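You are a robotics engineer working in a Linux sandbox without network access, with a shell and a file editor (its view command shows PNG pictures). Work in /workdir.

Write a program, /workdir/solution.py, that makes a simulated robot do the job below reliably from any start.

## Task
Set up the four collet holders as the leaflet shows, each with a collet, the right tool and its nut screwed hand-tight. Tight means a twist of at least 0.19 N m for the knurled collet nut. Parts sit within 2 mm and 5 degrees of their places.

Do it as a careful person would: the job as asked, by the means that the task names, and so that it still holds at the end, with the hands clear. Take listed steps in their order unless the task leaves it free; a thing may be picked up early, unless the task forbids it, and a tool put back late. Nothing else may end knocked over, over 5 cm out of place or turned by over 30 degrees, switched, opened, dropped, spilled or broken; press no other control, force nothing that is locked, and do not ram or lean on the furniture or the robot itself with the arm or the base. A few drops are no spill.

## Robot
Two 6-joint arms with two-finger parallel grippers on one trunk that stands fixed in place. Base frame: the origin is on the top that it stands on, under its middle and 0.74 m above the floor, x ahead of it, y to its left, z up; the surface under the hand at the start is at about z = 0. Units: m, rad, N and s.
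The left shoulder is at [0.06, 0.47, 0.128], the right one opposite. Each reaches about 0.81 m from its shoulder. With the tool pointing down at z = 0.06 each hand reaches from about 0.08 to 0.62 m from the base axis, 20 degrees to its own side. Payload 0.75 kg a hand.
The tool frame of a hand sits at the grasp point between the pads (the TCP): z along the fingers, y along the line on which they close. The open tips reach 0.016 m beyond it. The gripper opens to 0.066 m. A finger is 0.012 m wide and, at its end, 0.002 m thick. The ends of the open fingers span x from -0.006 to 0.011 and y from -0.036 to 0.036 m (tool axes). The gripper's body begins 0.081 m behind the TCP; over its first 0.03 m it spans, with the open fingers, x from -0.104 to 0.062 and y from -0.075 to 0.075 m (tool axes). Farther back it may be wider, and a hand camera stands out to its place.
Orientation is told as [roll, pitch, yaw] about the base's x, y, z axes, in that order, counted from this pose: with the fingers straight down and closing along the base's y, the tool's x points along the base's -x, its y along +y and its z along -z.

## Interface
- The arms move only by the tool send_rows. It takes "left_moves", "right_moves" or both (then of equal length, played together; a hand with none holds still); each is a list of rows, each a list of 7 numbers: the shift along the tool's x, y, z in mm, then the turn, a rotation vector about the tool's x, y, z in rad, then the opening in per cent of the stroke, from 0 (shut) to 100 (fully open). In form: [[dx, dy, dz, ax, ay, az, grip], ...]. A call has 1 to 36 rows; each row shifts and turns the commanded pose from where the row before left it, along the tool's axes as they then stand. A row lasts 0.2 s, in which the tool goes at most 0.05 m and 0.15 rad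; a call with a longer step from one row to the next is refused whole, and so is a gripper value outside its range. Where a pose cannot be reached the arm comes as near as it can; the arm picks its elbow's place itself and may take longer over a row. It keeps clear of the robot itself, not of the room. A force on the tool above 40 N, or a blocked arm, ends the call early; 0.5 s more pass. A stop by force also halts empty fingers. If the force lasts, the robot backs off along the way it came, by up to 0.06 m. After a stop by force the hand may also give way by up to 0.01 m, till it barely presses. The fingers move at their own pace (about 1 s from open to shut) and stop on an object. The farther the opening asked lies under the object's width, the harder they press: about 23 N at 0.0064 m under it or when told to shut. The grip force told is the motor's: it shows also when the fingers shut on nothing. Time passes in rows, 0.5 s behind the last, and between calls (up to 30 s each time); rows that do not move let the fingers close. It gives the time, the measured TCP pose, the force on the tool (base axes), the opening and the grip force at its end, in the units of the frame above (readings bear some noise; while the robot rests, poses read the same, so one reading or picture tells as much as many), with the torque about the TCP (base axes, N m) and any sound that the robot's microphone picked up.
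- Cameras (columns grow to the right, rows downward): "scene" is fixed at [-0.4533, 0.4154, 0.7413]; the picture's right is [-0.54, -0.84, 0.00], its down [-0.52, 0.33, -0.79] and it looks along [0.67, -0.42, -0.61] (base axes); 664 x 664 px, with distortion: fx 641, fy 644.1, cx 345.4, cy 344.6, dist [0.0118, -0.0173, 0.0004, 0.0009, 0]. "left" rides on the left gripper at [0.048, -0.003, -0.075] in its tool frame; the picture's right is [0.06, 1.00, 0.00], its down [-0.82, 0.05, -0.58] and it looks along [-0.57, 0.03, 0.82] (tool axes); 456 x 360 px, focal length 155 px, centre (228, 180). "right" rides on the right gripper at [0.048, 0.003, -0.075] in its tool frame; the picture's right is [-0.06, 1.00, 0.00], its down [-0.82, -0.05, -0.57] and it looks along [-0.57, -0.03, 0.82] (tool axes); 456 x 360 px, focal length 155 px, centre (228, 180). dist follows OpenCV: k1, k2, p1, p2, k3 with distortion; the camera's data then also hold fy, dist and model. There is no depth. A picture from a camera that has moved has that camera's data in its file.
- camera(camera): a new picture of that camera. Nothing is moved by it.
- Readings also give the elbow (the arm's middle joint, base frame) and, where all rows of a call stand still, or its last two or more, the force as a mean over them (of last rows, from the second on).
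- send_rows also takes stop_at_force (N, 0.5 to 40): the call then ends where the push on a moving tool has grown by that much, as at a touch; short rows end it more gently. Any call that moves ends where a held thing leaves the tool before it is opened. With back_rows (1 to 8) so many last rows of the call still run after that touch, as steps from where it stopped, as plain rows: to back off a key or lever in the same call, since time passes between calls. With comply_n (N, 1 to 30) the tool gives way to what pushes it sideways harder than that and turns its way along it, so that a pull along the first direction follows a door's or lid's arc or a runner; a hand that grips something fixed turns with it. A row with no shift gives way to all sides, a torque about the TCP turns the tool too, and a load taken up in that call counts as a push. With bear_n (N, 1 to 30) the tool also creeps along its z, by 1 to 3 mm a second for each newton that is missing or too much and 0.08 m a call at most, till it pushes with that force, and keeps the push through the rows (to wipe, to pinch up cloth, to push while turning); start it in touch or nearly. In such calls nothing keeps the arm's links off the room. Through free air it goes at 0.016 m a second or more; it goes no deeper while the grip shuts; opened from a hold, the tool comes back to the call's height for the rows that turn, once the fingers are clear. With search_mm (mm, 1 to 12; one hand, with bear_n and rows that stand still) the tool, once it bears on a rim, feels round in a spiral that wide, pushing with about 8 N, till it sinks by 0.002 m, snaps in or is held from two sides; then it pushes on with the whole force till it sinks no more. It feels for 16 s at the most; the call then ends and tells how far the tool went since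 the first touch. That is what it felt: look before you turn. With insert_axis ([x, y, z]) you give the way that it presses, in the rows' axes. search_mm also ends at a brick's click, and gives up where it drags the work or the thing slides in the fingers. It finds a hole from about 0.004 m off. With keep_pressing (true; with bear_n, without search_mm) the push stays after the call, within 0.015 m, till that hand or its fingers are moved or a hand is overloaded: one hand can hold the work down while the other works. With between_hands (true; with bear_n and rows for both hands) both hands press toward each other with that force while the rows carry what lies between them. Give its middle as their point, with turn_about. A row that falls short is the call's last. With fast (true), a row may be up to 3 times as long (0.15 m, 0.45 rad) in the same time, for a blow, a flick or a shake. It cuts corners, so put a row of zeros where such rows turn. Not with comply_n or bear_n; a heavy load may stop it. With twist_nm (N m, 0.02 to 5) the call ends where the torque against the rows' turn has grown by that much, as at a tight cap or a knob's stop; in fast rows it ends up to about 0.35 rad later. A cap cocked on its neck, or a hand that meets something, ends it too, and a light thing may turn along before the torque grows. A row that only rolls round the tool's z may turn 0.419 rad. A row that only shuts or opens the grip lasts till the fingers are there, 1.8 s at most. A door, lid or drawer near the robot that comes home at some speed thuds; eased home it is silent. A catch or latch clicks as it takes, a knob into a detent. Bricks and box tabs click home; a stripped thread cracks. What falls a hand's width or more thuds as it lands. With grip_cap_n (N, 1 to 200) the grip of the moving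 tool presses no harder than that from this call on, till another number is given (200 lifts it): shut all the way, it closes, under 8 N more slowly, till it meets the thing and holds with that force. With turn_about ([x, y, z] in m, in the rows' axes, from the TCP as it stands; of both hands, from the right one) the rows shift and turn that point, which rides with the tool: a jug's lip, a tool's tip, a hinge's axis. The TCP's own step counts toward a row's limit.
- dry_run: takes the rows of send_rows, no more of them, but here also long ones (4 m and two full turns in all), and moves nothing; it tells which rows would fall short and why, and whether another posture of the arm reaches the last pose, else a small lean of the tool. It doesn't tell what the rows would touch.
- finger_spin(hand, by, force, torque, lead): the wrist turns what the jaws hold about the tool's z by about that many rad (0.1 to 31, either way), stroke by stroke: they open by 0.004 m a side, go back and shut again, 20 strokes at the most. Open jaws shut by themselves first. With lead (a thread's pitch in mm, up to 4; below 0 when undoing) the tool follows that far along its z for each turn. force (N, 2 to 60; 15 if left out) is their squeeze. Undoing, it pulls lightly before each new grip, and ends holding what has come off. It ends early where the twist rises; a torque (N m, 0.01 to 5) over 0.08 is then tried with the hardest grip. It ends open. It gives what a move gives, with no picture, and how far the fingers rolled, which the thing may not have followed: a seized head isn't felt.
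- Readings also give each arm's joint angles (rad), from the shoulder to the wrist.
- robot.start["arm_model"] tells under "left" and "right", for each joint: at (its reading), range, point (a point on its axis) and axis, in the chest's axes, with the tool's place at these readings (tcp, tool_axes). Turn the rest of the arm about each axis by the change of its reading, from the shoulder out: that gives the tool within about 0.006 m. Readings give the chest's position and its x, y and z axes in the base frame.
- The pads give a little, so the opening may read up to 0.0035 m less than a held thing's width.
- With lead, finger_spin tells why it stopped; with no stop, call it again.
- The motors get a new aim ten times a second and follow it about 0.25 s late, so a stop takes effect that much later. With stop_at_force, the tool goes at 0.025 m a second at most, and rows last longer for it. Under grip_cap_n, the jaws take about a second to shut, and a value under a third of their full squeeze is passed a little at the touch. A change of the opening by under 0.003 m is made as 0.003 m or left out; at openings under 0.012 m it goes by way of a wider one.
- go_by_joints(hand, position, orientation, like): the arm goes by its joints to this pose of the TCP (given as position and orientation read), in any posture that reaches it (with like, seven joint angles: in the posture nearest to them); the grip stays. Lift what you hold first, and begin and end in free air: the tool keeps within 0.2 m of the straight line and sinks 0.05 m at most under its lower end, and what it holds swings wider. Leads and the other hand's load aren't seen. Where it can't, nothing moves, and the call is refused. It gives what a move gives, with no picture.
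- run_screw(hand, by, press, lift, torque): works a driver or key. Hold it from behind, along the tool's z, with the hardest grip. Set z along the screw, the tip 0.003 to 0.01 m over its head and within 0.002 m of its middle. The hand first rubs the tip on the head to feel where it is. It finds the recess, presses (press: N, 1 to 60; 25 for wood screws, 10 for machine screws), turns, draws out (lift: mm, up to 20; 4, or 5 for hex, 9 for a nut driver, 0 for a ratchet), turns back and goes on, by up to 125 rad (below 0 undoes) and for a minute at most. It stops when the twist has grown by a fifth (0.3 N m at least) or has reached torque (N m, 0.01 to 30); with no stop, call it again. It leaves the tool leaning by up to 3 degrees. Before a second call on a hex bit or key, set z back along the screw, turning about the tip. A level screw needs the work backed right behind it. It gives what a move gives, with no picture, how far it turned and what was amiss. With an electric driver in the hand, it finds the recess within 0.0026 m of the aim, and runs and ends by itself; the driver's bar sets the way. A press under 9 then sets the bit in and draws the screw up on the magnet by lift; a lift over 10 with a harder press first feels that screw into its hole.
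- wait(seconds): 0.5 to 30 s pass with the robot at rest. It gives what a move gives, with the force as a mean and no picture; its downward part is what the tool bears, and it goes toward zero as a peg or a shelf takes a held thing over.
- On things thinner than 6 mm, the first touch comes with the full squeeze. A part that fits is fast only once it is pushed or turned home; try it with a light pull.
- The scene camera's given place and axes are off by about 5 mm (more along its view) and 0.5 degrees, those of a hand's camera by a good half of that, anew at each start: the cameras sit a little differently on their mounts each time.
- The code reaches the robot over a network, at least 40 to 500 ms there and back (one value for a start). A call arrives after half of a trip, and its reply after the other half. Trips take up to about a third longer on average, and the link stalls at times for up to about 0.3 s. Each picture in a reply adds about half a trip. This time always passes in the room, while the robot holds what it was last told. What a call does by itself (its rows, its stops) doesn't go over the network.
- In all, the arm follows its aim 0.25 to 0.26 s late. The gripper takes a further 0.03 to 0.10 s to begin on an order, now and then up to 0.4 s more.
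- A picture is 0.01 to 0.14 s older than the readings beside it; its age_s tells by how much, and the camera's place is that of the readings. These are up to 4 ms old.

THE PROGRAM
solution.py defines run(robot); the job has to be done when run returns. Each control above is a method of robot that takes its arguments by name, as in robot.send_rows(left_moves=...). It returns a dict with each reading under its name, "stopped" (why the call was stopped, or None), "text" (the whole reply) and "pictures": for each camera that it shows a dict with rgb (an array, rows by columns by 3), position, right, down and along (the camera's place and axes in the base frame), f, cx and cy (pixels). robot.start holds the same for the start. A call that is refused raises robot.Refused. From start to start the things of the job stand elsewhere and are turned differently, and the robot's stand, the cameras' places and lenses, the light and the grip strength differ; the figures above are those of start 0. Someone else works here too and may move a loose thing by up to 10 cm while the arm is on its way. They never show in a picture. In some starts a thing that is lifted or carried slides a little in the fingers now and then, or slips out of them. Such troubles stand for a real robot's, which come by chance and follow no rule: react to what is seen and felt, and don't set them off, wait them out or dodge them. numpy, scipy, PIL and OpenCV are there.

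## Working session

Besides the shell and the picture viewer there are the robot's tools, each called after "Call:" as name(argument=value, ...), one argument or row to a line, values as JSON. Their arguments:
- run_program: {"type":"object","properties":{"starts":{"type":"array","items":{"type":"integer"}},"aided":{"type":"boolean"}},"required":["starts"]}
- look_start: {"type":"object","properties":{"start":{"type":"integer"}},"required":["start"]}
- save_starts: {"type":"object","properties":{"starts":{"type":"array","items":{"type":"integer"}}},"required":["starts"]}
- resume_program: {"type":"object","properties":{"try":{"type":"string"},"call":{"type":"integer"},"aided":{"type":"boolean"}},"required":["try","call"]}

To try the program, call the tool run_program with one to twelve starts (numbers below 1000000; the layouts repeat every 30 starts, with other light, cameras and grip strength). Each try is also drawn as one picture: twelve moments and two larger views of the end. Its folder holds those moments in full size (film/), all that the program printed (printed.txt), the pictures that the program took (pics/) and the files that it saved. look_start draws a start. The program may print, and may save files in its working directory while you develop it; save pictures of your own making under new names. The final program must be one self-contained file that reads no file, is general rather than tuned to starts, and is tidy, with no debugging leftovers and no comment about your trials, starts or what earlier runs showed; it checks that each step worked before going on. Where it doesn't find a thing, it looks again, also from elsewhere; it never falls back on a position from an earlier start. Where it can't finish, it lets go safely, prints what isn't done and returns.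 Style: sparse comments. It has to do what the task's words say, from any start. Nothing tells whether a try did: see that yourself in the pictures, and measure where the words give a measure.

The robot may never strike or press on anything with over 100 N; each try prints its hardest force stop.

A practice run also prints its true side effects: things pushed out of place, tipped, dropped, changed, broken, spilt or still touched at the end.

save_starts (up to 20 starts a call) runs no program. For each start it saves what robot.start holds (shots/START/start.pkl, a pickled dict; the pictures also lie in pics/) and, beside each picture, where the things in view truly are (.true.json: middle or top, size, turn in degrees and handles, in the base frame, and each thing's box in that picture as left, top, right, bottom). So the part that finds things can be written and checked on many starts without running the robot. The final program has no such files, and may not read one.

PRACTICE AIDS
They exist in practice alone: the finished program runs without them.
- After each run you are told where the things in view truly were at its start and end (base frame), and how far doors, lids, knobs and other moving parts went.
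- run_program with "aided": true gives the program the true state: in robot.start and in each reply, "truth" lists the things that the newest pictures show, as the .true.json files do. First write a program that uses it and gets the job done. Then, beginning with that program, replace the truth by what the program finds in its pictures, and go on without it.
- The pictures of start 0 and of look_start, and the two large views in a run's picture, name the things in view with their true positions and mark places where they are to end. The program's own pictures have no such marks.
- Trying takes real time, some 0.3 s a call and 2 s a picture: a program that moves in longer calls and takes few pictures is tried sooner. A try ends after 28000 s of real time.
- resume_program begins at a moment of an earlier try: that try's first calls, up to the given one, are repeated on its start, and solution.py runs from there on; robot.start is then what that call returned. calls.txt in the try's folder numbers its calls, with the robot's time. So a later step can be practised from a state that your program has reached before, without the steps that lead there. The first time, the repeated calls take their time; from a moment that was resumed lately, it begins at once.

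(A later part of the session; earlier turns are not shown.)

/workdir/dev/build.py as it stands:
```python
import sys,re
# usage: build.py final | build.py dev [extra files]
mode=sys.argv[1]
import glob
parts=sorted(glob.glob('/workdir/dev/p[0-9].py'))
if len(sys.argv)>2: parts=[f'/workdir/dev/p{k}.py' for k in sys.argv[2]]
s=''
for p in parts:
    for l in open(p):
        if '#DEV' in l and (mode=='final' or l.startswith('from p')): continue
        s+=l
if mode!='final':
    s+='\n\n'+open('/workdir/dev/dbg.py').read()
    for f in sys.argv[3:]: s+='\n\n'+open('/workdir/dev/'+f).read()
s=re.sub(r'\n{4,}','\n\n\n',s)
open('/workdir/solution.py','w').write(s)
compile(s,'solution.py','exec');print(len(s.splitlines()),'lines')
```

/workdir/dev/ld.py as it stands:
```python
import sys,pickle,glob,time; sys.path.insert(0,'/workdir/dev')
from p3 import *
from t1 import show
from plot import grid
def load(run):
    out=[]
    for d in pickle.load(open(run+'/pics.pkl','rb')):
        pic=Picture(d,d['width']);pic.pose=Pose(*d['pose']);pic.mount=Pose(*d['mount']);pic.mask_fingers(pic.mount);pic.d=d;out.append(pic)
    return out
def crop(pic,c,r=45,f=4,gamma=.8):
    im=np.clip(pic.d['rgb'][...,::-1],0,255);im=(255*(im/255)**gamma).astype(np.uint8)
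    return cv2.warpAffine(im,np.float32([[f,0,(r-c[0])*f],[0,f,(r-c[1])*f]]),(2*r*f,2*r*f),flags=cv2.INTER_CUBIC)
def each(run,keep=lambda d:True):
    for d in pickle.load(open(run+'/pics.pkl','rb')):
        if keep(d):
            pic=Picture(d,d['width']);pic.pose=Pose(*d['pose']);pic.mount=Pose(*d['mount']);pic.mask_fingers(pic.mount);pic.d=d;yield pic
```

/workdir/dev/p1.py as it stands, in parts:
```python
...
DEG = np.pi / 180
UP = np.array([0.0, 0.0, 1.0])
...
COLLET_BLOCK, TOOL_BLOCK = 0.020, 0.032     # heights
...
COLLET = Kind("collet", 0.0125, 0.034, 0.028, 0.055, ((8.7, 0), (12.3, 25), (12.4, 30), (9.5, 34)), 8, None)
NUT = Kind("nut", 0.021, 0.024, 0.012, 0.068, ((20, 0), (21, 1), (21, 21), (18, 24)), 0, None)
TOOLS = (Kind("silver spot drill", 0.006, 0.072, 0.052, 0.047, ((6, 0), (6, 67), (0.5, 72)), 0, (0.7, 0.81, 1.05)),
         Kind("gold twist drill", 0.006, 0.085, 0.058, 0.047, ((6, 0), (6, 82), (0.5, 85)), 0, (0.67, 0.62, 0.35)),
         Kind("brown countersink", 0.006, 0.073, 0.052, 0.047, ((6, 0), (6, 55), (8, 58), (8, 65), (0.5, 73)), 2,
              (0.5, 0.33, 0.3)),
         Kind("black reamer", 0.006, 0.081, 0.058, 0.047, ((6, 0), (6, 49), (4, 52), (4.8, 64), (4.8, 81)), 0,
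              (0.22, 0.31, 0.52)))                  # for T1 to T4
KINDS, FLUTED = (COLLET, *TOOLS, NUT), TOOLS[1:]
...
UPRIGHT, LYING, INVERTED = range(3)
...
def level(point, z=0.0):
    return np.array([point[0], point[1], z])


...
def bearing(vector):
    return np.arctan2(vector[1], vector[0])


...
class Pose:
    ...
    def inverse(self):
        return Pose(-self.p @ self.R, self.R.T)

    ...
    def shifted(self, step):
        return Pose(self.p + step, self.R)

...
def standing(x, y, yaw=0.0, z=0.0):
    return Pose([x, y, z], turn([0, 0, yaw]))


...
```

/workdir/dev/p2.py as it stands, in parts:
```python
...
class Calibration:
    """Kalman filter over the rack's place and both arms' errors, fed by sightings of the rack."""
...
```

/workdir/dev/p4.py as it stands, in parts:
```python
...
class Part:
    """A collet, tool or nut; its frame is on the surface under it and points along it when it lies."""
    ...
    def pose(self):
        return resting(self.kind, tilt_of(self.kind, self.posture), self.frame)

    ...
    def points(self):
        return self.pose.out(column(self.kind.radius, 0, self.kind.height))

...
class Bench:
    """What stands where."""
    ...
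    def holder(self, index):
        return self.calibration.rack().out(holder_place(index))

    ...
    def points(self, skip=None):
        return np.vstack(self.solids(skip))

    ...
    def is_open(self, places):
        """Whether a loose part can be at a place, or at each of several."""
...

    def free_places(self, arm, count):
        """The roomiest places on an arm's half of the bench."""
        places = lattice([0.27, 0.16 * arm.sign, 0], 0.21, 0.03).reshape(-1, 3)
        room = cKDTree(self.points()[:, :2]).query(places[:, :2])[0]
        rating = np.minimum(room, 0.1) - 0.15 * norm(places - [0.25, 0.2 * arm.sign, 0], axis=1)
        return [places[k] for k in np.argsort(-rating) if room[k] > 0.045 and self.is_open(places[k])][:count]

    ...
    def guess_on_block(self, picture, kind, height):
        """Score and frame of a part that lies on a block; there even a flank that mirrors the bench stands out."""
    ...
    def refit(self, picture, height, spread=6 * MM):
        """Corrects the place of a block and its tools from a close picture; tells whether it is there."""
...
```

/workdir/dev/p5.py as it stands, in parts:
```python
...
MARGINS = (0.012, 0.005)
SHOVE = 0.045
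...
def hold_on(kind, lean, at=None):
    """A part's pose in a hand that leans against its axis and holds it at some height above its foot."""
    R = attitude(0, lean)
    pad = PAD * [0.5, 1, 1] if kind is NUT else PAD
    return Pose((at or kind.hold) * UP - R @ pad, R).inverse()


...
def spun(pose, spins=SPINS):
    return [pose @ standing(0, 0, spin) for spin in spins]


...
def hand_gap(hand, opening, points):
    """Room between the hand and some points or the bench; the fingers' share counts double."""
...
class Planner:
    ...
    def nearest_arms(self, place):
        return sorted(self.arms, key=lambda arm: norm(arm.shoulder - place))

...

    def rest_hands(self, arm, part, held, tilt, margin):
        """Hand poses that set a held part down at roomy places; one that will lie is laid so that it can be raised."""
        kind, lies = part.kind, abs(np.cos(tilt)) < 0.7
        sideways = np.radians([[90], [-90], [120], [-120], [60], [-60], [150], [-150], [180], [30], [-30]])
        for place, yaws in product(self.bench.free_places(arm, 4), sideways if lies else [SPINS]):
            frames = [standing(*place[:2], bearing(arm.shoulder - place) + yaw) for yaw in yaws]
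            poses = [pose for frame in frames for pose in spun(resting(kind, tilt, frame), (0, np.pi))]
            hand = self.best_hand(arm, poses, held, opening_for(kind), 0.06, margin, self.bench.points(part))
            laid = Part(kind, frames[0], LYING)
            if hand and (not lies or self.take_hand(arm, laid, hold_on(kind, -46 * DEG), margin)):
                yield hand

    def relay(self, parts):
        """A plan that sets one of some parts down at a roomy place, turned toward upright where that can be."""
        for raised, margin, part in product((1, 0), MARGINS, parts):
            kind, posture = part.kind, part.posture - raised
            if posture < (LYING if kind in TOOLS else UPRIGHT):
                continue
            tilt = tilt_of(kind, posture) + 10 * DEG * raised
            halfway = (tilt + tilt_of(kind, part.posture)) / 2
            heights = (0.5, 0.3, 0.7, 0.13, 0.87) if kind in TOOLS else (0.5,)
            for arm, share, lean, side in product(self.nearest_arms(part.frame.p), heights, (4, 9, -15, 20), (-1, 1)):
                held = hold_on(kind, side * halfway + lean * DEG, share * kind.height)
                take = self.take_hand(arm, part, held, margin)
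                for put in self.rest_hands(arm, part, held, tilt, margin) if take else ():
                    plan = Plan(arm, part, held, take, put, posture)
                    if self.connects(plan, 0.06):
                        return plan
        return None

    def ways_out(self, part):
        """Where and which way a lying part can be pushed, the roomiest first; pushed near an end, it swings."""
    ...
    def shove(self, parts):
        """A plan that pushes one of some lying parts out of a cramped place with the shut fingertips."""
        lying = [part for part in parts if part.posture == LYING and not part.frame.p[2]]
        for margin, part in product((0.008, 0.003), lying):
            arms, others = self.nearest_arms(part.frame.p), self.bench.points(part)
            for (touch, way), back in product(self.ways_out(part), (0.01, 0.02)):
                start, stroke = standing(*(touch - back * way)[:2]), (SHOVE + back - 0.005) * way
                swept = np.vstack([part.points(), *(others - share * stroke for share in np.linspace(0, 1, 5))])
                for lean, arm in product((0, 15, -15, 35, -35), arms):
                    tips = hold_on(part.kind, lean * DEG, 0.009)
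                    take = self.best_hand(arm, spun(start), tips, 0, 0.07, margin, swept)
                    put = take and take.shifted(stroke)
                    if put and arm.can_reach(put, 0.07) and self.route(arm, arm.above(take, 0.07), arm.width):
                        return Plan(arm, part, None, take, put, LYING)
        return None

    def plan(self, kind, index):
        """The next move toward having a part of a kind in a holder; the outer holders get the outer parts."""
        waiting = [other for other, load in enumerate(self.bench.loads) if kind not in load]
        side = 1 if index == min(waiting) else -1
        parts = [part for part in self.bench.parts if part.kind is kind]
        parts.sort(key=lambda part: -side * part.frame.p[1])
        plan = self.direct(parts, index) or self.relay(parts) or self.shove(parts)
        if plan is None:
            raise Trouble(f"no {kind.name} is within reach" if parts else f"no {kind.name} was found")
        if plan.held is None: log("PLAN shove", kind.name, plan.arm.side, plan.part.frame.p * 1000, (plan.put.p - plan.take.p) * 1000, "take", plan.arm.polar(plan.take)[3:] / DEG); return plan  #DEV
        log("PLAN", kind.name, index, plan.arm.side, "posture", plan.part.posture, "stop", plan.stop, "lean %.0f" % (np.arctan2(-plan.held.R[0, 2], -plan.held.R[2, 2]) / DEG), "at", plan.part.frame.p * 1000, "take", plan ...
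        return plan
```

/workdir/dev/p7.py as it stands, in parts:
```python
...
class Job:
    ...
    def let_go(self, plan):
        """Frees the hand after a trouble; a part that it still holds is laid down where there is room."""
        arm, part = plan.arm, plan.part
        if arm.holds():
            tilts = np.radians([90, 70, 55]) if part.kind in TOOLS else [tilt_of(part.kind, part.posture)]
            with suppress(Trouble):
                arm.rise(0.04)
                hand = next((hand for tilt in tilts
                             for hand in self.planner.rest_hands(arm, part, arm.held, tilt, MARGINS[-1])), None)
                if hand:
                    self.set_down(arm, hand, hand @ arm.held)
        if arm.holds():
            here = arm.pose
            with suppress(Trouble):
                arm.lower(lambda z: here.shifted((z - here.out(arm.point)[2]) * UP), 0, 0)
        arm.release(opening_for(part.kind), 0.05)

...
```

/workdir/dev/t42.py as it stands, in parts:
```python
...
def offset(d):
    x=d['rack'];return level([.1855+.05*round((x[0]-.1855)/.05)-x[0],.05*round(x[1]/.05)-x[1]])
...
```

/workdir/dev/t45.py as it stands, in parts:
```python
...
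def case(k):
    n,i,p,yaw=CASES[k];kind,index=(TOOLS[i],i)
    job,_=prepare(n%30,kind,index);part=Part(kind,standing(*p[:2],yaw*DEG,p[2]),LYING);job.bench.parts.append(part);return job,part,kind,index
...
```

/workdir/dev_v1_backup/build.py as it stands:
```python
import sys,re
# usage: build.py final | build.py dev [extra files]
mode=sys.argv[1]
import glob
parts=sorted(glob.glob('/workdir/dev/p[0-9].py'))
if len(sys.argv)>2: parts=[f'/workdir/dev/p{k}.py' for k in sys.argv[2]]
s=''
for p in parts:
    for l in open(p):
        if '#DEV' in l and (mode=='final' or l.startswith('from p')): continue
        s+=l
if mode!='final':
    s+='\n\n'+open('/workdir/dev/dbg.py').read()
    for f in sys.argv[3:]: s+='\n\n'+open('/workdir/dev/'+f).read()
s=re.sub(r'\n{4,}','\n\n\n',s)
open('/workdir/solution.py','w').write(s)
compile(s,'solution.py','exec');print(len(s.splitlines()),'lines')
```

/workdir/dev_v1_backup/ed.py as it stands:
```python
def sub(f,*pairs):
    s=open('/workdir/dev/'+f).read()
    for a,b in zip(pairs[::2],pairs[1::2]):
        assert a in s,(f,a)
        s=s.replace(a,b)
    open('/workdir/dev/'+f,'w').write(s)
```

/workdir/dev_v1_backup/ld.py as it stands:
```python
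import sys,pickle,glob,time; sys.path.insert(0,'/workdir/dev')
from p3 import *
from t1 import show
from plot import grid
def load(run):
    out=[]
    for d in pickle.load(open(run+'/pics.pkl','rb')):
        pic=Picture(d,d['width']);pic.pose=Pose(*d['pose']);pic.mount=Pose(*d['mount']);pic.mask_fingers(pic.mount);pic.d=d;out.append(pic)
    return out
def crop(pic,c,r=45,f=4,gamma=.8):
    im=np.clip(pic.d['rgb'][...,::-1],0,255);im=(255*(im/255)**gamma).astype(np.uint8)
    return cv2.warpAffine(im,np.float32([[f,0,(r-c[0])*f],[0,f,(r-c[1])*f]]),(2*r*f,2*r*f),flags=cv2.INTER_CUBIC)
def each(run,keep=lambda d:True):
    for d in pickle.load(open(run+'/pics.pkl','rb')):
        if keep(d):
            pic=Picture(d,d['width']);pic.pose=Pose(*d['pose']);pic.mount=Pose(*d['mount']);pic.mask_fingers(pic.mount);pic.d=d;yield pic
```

View /workdir/v/a.png

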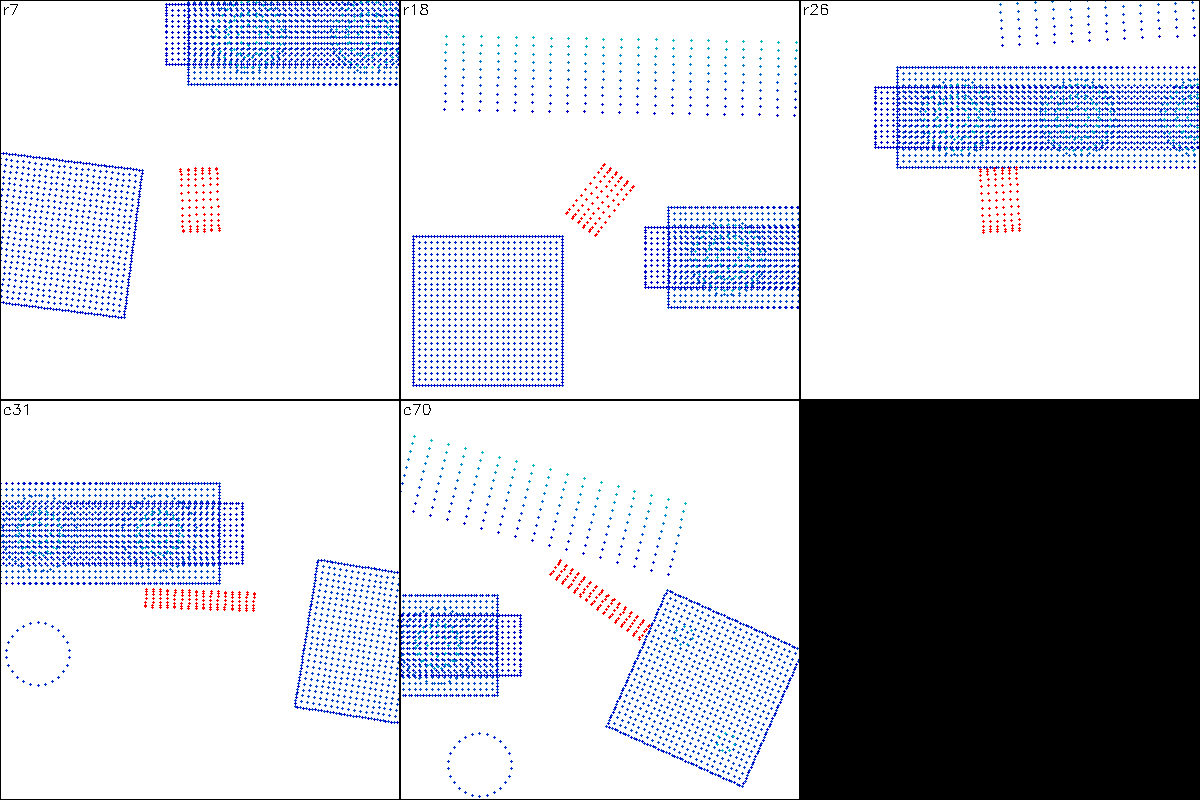

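```bash
cd /workdir/dev; python3 - <<'E'
from ed import sub
sub('p5.py',"for (touch, way), back in product(self.ways_out(part), (0.01, 0.02)):","for (touch, way), back in product(self.ways_out(part), (0.013, 0.009, 0.02)):",
"start, stroke = standing(*(touch - back * way)[:2]), (SHOVE + back - 0.005) * way","start, stroke = standing(*(touch - back * way)[:2], bearing(way)), (SHOVE + back - 0.005) * way",
"def rest_hands(self, arm, part, held, tilt, margin):","def rest_hands(self, arm, part, held, tilt, margin, taker):",
"self.bench.free_places(arm, 4)","self.bench.free_places(arm, taker)[:4]",
"def relay(self, parts):","def relay(self, parts, index):",
"self.relay(parts) or","self.relay(parts, index) or",
"""                for put in self.rest_hands(arm, part, held, tilt, margin) if take else ():""",
"""                taker = self.nearest_arms(self.bench.holder(index))[0] if posture == UPRIGHT else arm
                for put in self.rest_hands(arm, part, held, tilt, margin, taker) if take else ():""")
sub('p4.py','''    def free_places(self, arm, count):
        """The roomiest places on an arm's half of the bench."""''','''    def free_places(self, arm, taker):
        """Roomy places on an arm's half of the bench, best first, for a part that some arm is to take up again."""''',
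"""        return [places[k] for k in np.argsort(-rating) if room[k] > 0.045 and self.is_open(places[k])][:count]""",
"""        rating -= np.maximum(norm(places - level(taker.shoulder), axis=1) - 0.5, 0)
        return [places[k] for k in np.argsort(-rating) if room[k] > 0.045 and self.is_open(places[k])]""")
sub('p7.py',"tilt, MARGINS[-1])), None)","tilt, MARGINS[-1], arm)), None)")
E
(OMP_NUM_THREADS=1 timeout 550 python3 t44.py cases > /tmp/c1.txt 2>&1;  OMP_NUM_THREADS=1 timeout 300 python3 t44.py "[0,2,7,13,15,20,29,11,14,23,27]" >> /tmp/c1.txt 2>&1 ) & OMP_NUM_THREADS=1 timeout 550 python3 mock.py "range(0,30)" 2>&1 | tail -32; wait; cat /tmp/c1.txt
```

```text
0 l10 l-0 l-0 l-0 r-0 r-0 r38 r20 l-0 l-10 l-0 r-0 9s 95
1 l20 l-0 l-0 l-0 r-0 r-0 r20 r-0 l-0 l-10 r-10 r-0 10s 99
2 l10 l-0 l-0 l-0 r-0 r-0 r38 r20 l-0 l-0 l-0 r-0 9s 93
3 l38 l-20 l-0 l-0 r-0 r-0 r20 r-0 l-0 r-0 r-0 r-0 11s 111
4 l10 l-0 l-0 l-0 r-0 r-0 l38 r20 l-0 l-10 l-0 r-0 12s 94
5 l30 l-0 l-0 l-0 r-0 r-0 r30 r10 l-0 l-0 r-0 r30 9s 97
6 l20 l-0 l-0 l-0 r-0 r-0 r20 r-0 l-0 l-10 r-0 r-0 9s 95
7 r30 l20 l-0 l-0 r-0 r-0 r20 r-0 l-0 r-0 r-0 r-0 9s 100
8 l30 l10 l-0 l-0 r-0 r-0 r30 r20 l-0 l-0 r-0 r-0 8s 96
9 l30 l10 l-0 l-0 r-0 r-0 r30 r20 l-0 l-0 r-0 r-0 9s 105
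10 r-0 r10 l20 l-0 r-0 r-0 r10 r-0 l-0 r-0 r-0 r-10 8s 87
11 r10 l20 l-0 l-0 r-0 r-0 r20 r-0 l-0 r-0 r-10 r-0 11s 91
12 r20 l20 l-0 l-0 r-0 r-0 r20 r-0 l-0 r-0 r-0 r-0 8s 91
13 l30 l10 l-0 l-0 r-0 r-0 r30 r20 l-0 l-0 r-0 r-0 9s 96
14 r-0 l38 l20 l-0 r-0 r-0 r10 r-0 l-0 r-0 r-0 r-0 7s 91
15 r-0 r38 l20 l-0 r-0 r-0 r10 r-0 l-0 r-0 r-10 r-0 8s 91
16 l20 l-0 l-0 l-0 r-0 r10 r45 r30 l-0 l-10 l-0 r-0 8s 100
17 r20 l20 l-0 l-0 r-0 r-0 r20 r-0 l-0 r-0 r-0 r-0 8s 91
18 l38 l20 l-0 !no collet was found r-0 r-0 r-10 r-0 l-0 r-10 r-0 r-0 11s 92
19 r20 l30 l-0 l-0 r-0 r-0 r30 r10 l-10 l-0 r-0 r-0 9s 100
20 r-0 l38 l20 l-0 r-0 r-0 r10 r-0 l-0 r-0 r-10 r-0 8s 93
21 r10 l38 r20 l-0 r-0 r-0 r10 r-0 l-0 r-0 r-0 r-0 7s 92
22 r20 l30 l-0 l-0 r-0 r-0 r-0 r-0 l-0 r-0 r-0 r-0 9s 89
23 l20 l-0 l-0 l-0 r-0 r10 l30 r30 l-0 l-0 l-0 r-10 9s 97
24 l38 l20 l-0 l-78>l-42>l-0 r-0 r-0 r20 r-0 l-10 r-0 r-0 r-0 11s 111
25 l38 l20 l-0 l-0 r-0 r-0 r20 r-0 l-0 r-0 r-0 r-0 8s 95
26 r38 l20 l-0 l-0 r-0 r-0 r20 r-0 l-0 l-10 r-0 r-10 8s 101
27 l30 l10 l-0 l-0 r-0 r-0 r30 r20 l-0 l-0 r-0 r-0 8s 96
28 l30 l10 l-0 l-0 r-0 r-0 r30 r20 l-0 l-0 r-0 r-0 13s 96
29 r20 l-0 l-0 l-0 r-0 r-0 r30 r10 l-0 l-0 r-10 r-0 11s 93
366 brown  r-79(7,7)>r-46 4s 14
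24 brown  r92(0,35)>r-46 3s 15
24 silver !no silver spot drill is within reach 35s 0
31 silver !no silver spot drill is within reach 65s 9
62 brown  Se>r-103>l-46 6s 23
62 silver r-86(0,29)>r-46 1s 17
63 gold t r-86(0,78)>r-46 1s 18
63 collet Sx>Sx>l-42>l-0 5s 21
64 black  Se>r-86>r-46 5s 18
64 gold t r-86(0,70)>r-46 2s 16
70 brown  Sy>r-84(6,74)>r-46 22s 19
70 silver r94(0,69)>r-46 2s 17
86 collet l-42(6,33)>l-0 1s 13
62 collet l-42(6,24)>l-0 1s 13
0 [214. 137.] nut l-105>l-46>r-0 3s 21
2 [65. 53.] nut l59>r-0 1s 14
7 [225. 102.] nut l-46>r-0 2s 13
13 [281. 171.] nut Sx>l-46>r-0 3s 17
15 [263. -82.] nut r-105(12,10)>r-46>r-0 3s 21
20 [286.  99.] nut !loop Sx>Sx>Sx>Sx>Sx>Sx>Sx>Sx> 38s 33
29 [250. 262.] nut Sx>l-46>r-0 7s 18
11 [423. 342.] collet Se>l55>l-0 4s 17
14 [365. 241.] collet l66(6,13)>l-0 1s 15
23 [482. 316.] collet l66(5,13)>l-0 1s 13
27 [146. 238.] collet Sx>l66>l-0 5s 17
```

```bash
cd /workdir/dev; cat > t46.py <<'E'
from t45 import *
job,part,kind,index=case(3);P=job.planner;others=job.bench.points(part)
print(job.bench.loads)
for touch,way in P.ways_out(part):
  for back in (.013,.009,.02):
    start, stroke = standing(*(touch - back * way)[:2], bearing(way)), (SHOVE + back - 0.005) * way
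    swept = np.vstack([part.points(), *(others - share * stroke for share in np.linspace(0, 1, 5))])
    swept=swept[norm(swept-start.p,axis=1)<.3]
    o=[]
    for lean in (0,15,-15,35,-35):
        tips=hold_on(kind,lean*DEG,.009)
        g=[min(hand_gap((p@tips.inverse()).shifted(z*UP),0,swept) for z in (0,.015,.035,.06)) for p in spun(start)]
        o.append('%.1f@%d'%(max(g)*1000,np.argmax(g)*15))
    print((touch-part.frame.p)[:2]*1000,way[:2]*10,back,o)
E
OMP_NUM_THREADS=1 timeout 300 python3 t46.py
```

```text
[[Kind(name='collet', radius=0.0125, height=0.034, hold=0.028, seat=0.055, profile=((8.7, 0), (12.3, 25), (12.4, 30), (9.5, 34)), taper=8, colour=None)], [Kind(name='collet', radius=0.0125, height=0.034, hold=0.028, seat=0.055, profile=((8.7, 0), (12.3, 25), (12.4, 30), (9.5, 34)), taper=8, colour=None)], [Kind(name='collet', radius=0.0125, height=0.034, hold=0.028, seat=0.055, profile=((8.7, 0), (12.3, 25), (12.4, 30), (9.5, 34)), taper=8, colour=None), Kind(name='brown countersink', radius=0.006, height=0.073, hold=0.052, seat=0.047, profile=((6, 0), (6, 55), (8, 58), (8, 65), (0.5, 73)), taper=2, colour=(0.5, 0.33, 0.3))], [Kind(name='collet', radius=0.0125, height=0.034, hold=0.028, seat=0.055, profile=((8.7, 0), (12.3, 25), (12.4, 30), (9.5, 34)), taper=8, colour=None), Kind(name='black reamer', radius=0.006, height=0.081, hold=0.058, seat=0.047, profile=((6, 0), (6, 49), (4, 52), (4.8, 64), (4.8, 81)), taper=0, colour=(0.22, 0.31, 0.52))]]
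[ 6. -0.] [-10.   0.] 0.013 ['0.0@0', '0.0@0', '0.0@0', '0.0@0', '0.0@0']
[ 6. -0.] [-10.   0.] 0.009 ['0.0@0', '0.0@0', '0.0@0', '0.0@0', '0.0@0']
[ 6. -0.] [-10.   0.] 0.02 ['0.0@0', '0.0@0', '0.0@0', '0.0@0', '0.0@0']
[ 7. 31.] [-10.   0.] 0.013 ['0.0@0', '0.0@0', '0.0@0', '0.0@0', '0.0@0']
[ 7. 31.] [-10.   0.] 0.009 ['0.0@0', '0.0@0', '0.0@0', '0.0@0', '0.0@0']
[ 7. 31.] [-10.   0.] 0.02 ['0.0@0', '0.0@0', '0.0@0', '0.0@0', '0.0@0']
[  5. -31.] [-10.   0.] 0.013 ['0.0@0', '0.0@0', '0.0@0', '0.5@180', '0.0@0']
[  5. -31.] [-10.   0.] 0.009 ['0.0@0', '0.0@0', '0.0@0', '0.0@0', '2.7@15']
[  5. -31.] [-10.   0.] 0.02 ['0.0@0', '0.0@0', '0.0@0', '0.0@0', '0.0@0']
[ -1. -36.] [ 0. 10.] 0.013 ['0.0@0', '0.0@0', '0.0@0', '2.7@255', '4.2@75']
[ -1. -36.] [ 0. 10.] 0.009 ['0.0@0', '0.0@0', '0.0@0', '0.0@0', '0.5@90']
[ -1. -36.] [ 0. 10.] 0.02 ['0.0@0', '0.0@0', '0.0@0', '0.0@0', '3.4@60']
```

```bash
cd /workdir/dev; sed -i 's/for lean in (0,15,-15,35,-35):/for lean in (25,-25,45,-45,52,-52):/' t46.py; OMP_NUM_THREADS=1 timeout 300 python3 t46.py | tail -6
```

```text
[  5. -31.] [-10.   0.] 0.013 ['2.7@270', '0.0@0', '0.0@0', '-6.9@0', '0.0@0', '-23.2@105']
[  5. -31.] [-10.   0.] 0.009 ['2.7@270', '0.0@0', '0.0@0', '-6.9@0', '0.0@0', '-23.2@105']
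[  5. -31.] [-10.   0.] 0.02 ['0.0@0', '0.0@0', '0.0@0', '-6.9@0', '0.0@0', '-23.2@105']
[ -1. -36.] [ 0. 10.] 0.013 ['0.0@0', '3.5@75', '0.0@0', '-6.9@105', '0.0@0', '-23.2@0']
[ -1. -36.] [ 0. 10.] 0.009 ['0.0@0', '0.7@90', '0.0@0', '-6.9@105', '0.0@0', '-23.2@0']
[ -1. -36.] [ 0. 10.] 0.02 ['0.0@0', '0.0@0', '5.0@240', '-6.9@105', '0.0@0', '-23.2@0']
```

```bash
cd /workdir/dev; cat > t47.py <<'E'
import builtins;builtins.log=builtins.say=builtins.trace=lambda *a,**k:None
from ld import *
from t42 import offset
from p4 import *
NAMES={'collet':COLLET,'knurled collet nut':NUT,**{k.name.split(' ',1)[1]:k for k in TOOLS}}
res=[]
for s in eval(sys.argv[1]):
  last=-99
  for pic in each('/workdir/runs/026_start%d'%s,lambda d:d['width']>.06 and d['truth'] and not d['held']):
    d=pic.d
    if d['n']-last<25: continue
    cal=Calibration();cal.x[:3]=d['rack'];b=Bench(cal);ly=[]
    for t in d['truth']:
        c=np.array(t['centre'])-offset(d);key=[k for k in t if 'yaw' in k or 'turn' in k]
        if 'block' in t['name']: b.blocks[TOOL_BLOCK if 'tool' in t['name'] else COLLET_BLOCK]=standing(*c[:2],t[key[0]]*DEG)
        elif t['name'] in NAMES:
            k=NAMES[t['name']]
            if t['tilt']<10: b.parts.append(Part(k,standing(*c[:2],z=c[2]-k.height/2)))
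            else: ly.append((k,c,t['tilt']))
    for h in list(b.blocks):
        p=b.blocks[h].p
        if norm(level(pic.pose.p-p))<.09 and pic.pose.p[2]<.27 and b.refit(pic,h):
            last=d['n']
            on=[(k.name[:5],round(t)) for k,c,t in ly if norm(level(c-p))<.08]
            o=[]
            for k in KINDS:
                sc,f=b.guess_on_block(pic,k,h);e=min([norm(level(c-f.p)) for kk,c,t in ly if kk is k]+[1])
                o.append('%s %.2f%s'%(k.name[:3],sc,'*' if e<.012 else ' '))
            print(s,d['n'],h,' '.join(o),on,flush=True)
E
(OMP_NUM_THREADS=1 timeout 400 python3 t47.py "[24,62,63,67]" > /tmp/a.txt 2>&1 &) ; OMP_NUM_THREADS=1 timeout 400 python3 t47.py "[64,70,86,78]" > /tmp/b.txt 2>&1; sleep 20; cat /tmp/a.txt /tmp/b.txt | awk 'NR%2==0' | head -70; cat /tmp/a.txt /tmp/b.txt | wc -l
```

```text
24 89 0.02 col 0.00* sil 0.00  gol 0.00  bro 0.00  bla 0.00  nut 0.33  []
24 235 0.02 col 0.00* sil 0.00  gol 0.00  bro 0.00  bla 0.00  nut 0.00  []
24 663 0.032 col 0.00  sil 0.29  gol 0.49  bro 0.56* bla 0.29  nut 0.30  [('brown', 88)]
24 746 0.032 col 0.31  sil 0.28  gol 0.50  bro 0.54* bla 0.26  nut 0.33  [('brown', 88)]
24 842 0.032 col 0.00  sil 0.29  gol 0.55  bro 0.65* bla 0.30  nut 0.24  [('brown', 88)]
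24 981 0.032 col 0.31  sil 0.30  gol 0.51  bro 0.54* bla 0.32  nut 0.32  [('brown', 88)]
24 1099 0.032 col 0.00  sil 0.00  gol 0.48  bro 0.57* bla 0.00  nut 0.00  [('brown', 88)]
24 1227 0.032 col 0.00  sil 0.00* gol 0.47  bro 0.57* bla 0.00  nut 0.00  [('brown', 88)]
24 1403 0.032 col 0.00  sil 0.00  gol 0.50  bro 0.59* bla 0.00  nut 0.00  [('brown', 88)]
62 119 0.032 col 0.44  sil 0.00  gol 0.00  bro 0.00  bla 0.00  nut 0.00  []
62 439 0.032 col 0.44  sil 0.00  gol 0.00  bro 0.00  bla 0.00  nut 0.00  [('brown', 88)]
62 522 0.032 col 0.43  sil 0.00  gol 0.00  bro 0.00  bla 0.00  nut 0.00  [('brown', 88)]
62 605 0.032 col 0.44  sil 0.00  gol 0.00  bro 0.00  bla 0.00  nut 0.00  [('brown', 88)]
62 726 0.032 col 0.61  sil 0.85* gol 0.00  bro 0.00  bla 0.74  nut 0.44  [('silve', 90), ('brown', 88)]
62 815 0.032 col 0.60  sil 0.84* gol 0.00  bro 0.00  bla 0.74  nut 0.44  [('silve', 90), ('brown', 88)]
62 904 0.032 col 0.61  sil 0.84* gol 0.00  bro 0.00  bla 0.73  nut 0.44  [('silve', 90), ('brown', 88)]
62 1142 0.032 col 0.62  sil 0.83* gol 0.00  bro 0.00* bla 0.73  nut 0.44  [('silve', 90), ('brown', 88)]
62 1317 0.032 col 0.59  sil 0.62* gol 0.00  bro 0.00* bla 0.58  nut 0.41  [('silve', 90), ('brown', 88)]
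62 1591 0.032 col 0.60  sil 0.72* gol 0.27  bro 0.00  bla 0.62  nut 0.38  [('silve', 90), ('brown', 88)]
63 132 0.032 col 0.41  sil 0.00  gol 0.00  bro 0.00  bla 0.00  nut 0.00  []
63 347 0.032 col 0.41  sil 0.38  gol 0.00  bro 0.00  bla 0.00  nut 0.00  []
63 424 0.032 col 0.40  sil 0.00  gol 0.00  bro 0.00  bla 0.00  nut 0.00  []
64 55 0.032 col 0.43  sil 0.00  gol 0.00  bro 0.00  bla 0.00  nut 0.00  []
64 313 0.032 col 0.41  sil 0.00  gol 0.26  bro 0.00  bla 0.00* nut 0.00  [('black', 90)]
64 396 0.032 col 0.40  sil 0.00  gol 0.00  bro 0.00  bla 0.00* nut 0.00  [('black', 90)]
64 479 0.032 col 0.41  sil 0.00  gol 0.26  bro 0.00  bla 0.00* nut 0.00  [('black', 90)]
64 697 0.032 col 0.00  sil 0.00  gol 0.79* bro 0.82  bla 0.00  nut 0.00  [('gold ', 90), ('black', 90)]
64 793 0.032 col 0.00  sil 0.00  gol 0.84* bro 0.78  bla 0.00  nut 0.00  [('gold ', 90), ('black', 90)]
64 864 0.032 col 0.00  sil 0.00  gol 0.86* bro 0.83  bla 0.00  nut 0.00  [('gold ', 90), ('black', 90)]
64 932 0.032 col 0.00  sil 0.00  gol 0.66* bro 0.73  bla 0.00* nut 0.00  [('gold ', 90), ('black', 90)]
70 310 0.032 col 0.00  sil 0.00  gol 0.00  bro 0.00* bla 0.00  nut 0.00  []
70 476 0.032 col 0.00  sil 0.00  gol 0.00  bro 0.00  bla 0.00  nut 0.00  []
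70 639 0.032 col 0.66  sil 0.75* gol 0.00  bro 0.00  bla 0.64  nut 0.00  [('silve', 90)]
70 729 0.032 col 0.66  sil 0.73* gol 0.00  bro 0.00  bla 0.63  nut 0.00  [('silve', 90)]
70 815 0.032 col 0.65  sil 0.78* gol 0.00  bro 0.00  bla 0.68  nut 0.00  [('silve', 90)]
70 1070 0.032 col 0.00  sil 0.81* gol 0.00  bro 0.00  bla 0.71  nut 0.00  [('silve', 90)]
86 404 0.032 col 0.00  sil 0.00  gol 0.00  bro 0.00  bla 0.00  nut 0.00  []
86 654 0.032 col 0.00  sil 0.00  gol 0.00  bro 0.00  bla 0.00  nut 0.00  []
78 200 0.032 col 0.43  sil 0.33  gol 0.00  bro 0.00  bla 0.00  nut 0.00  []
78 507 0.032 col 0.41  sil 0.32  gol 0.00  bro 0.00  bla 0.00  nut 0.00  []
81
```

```bash
cd /workdir; python3 dev/build.py dev 1234567 x10.py
```

```text
2089 lines
```

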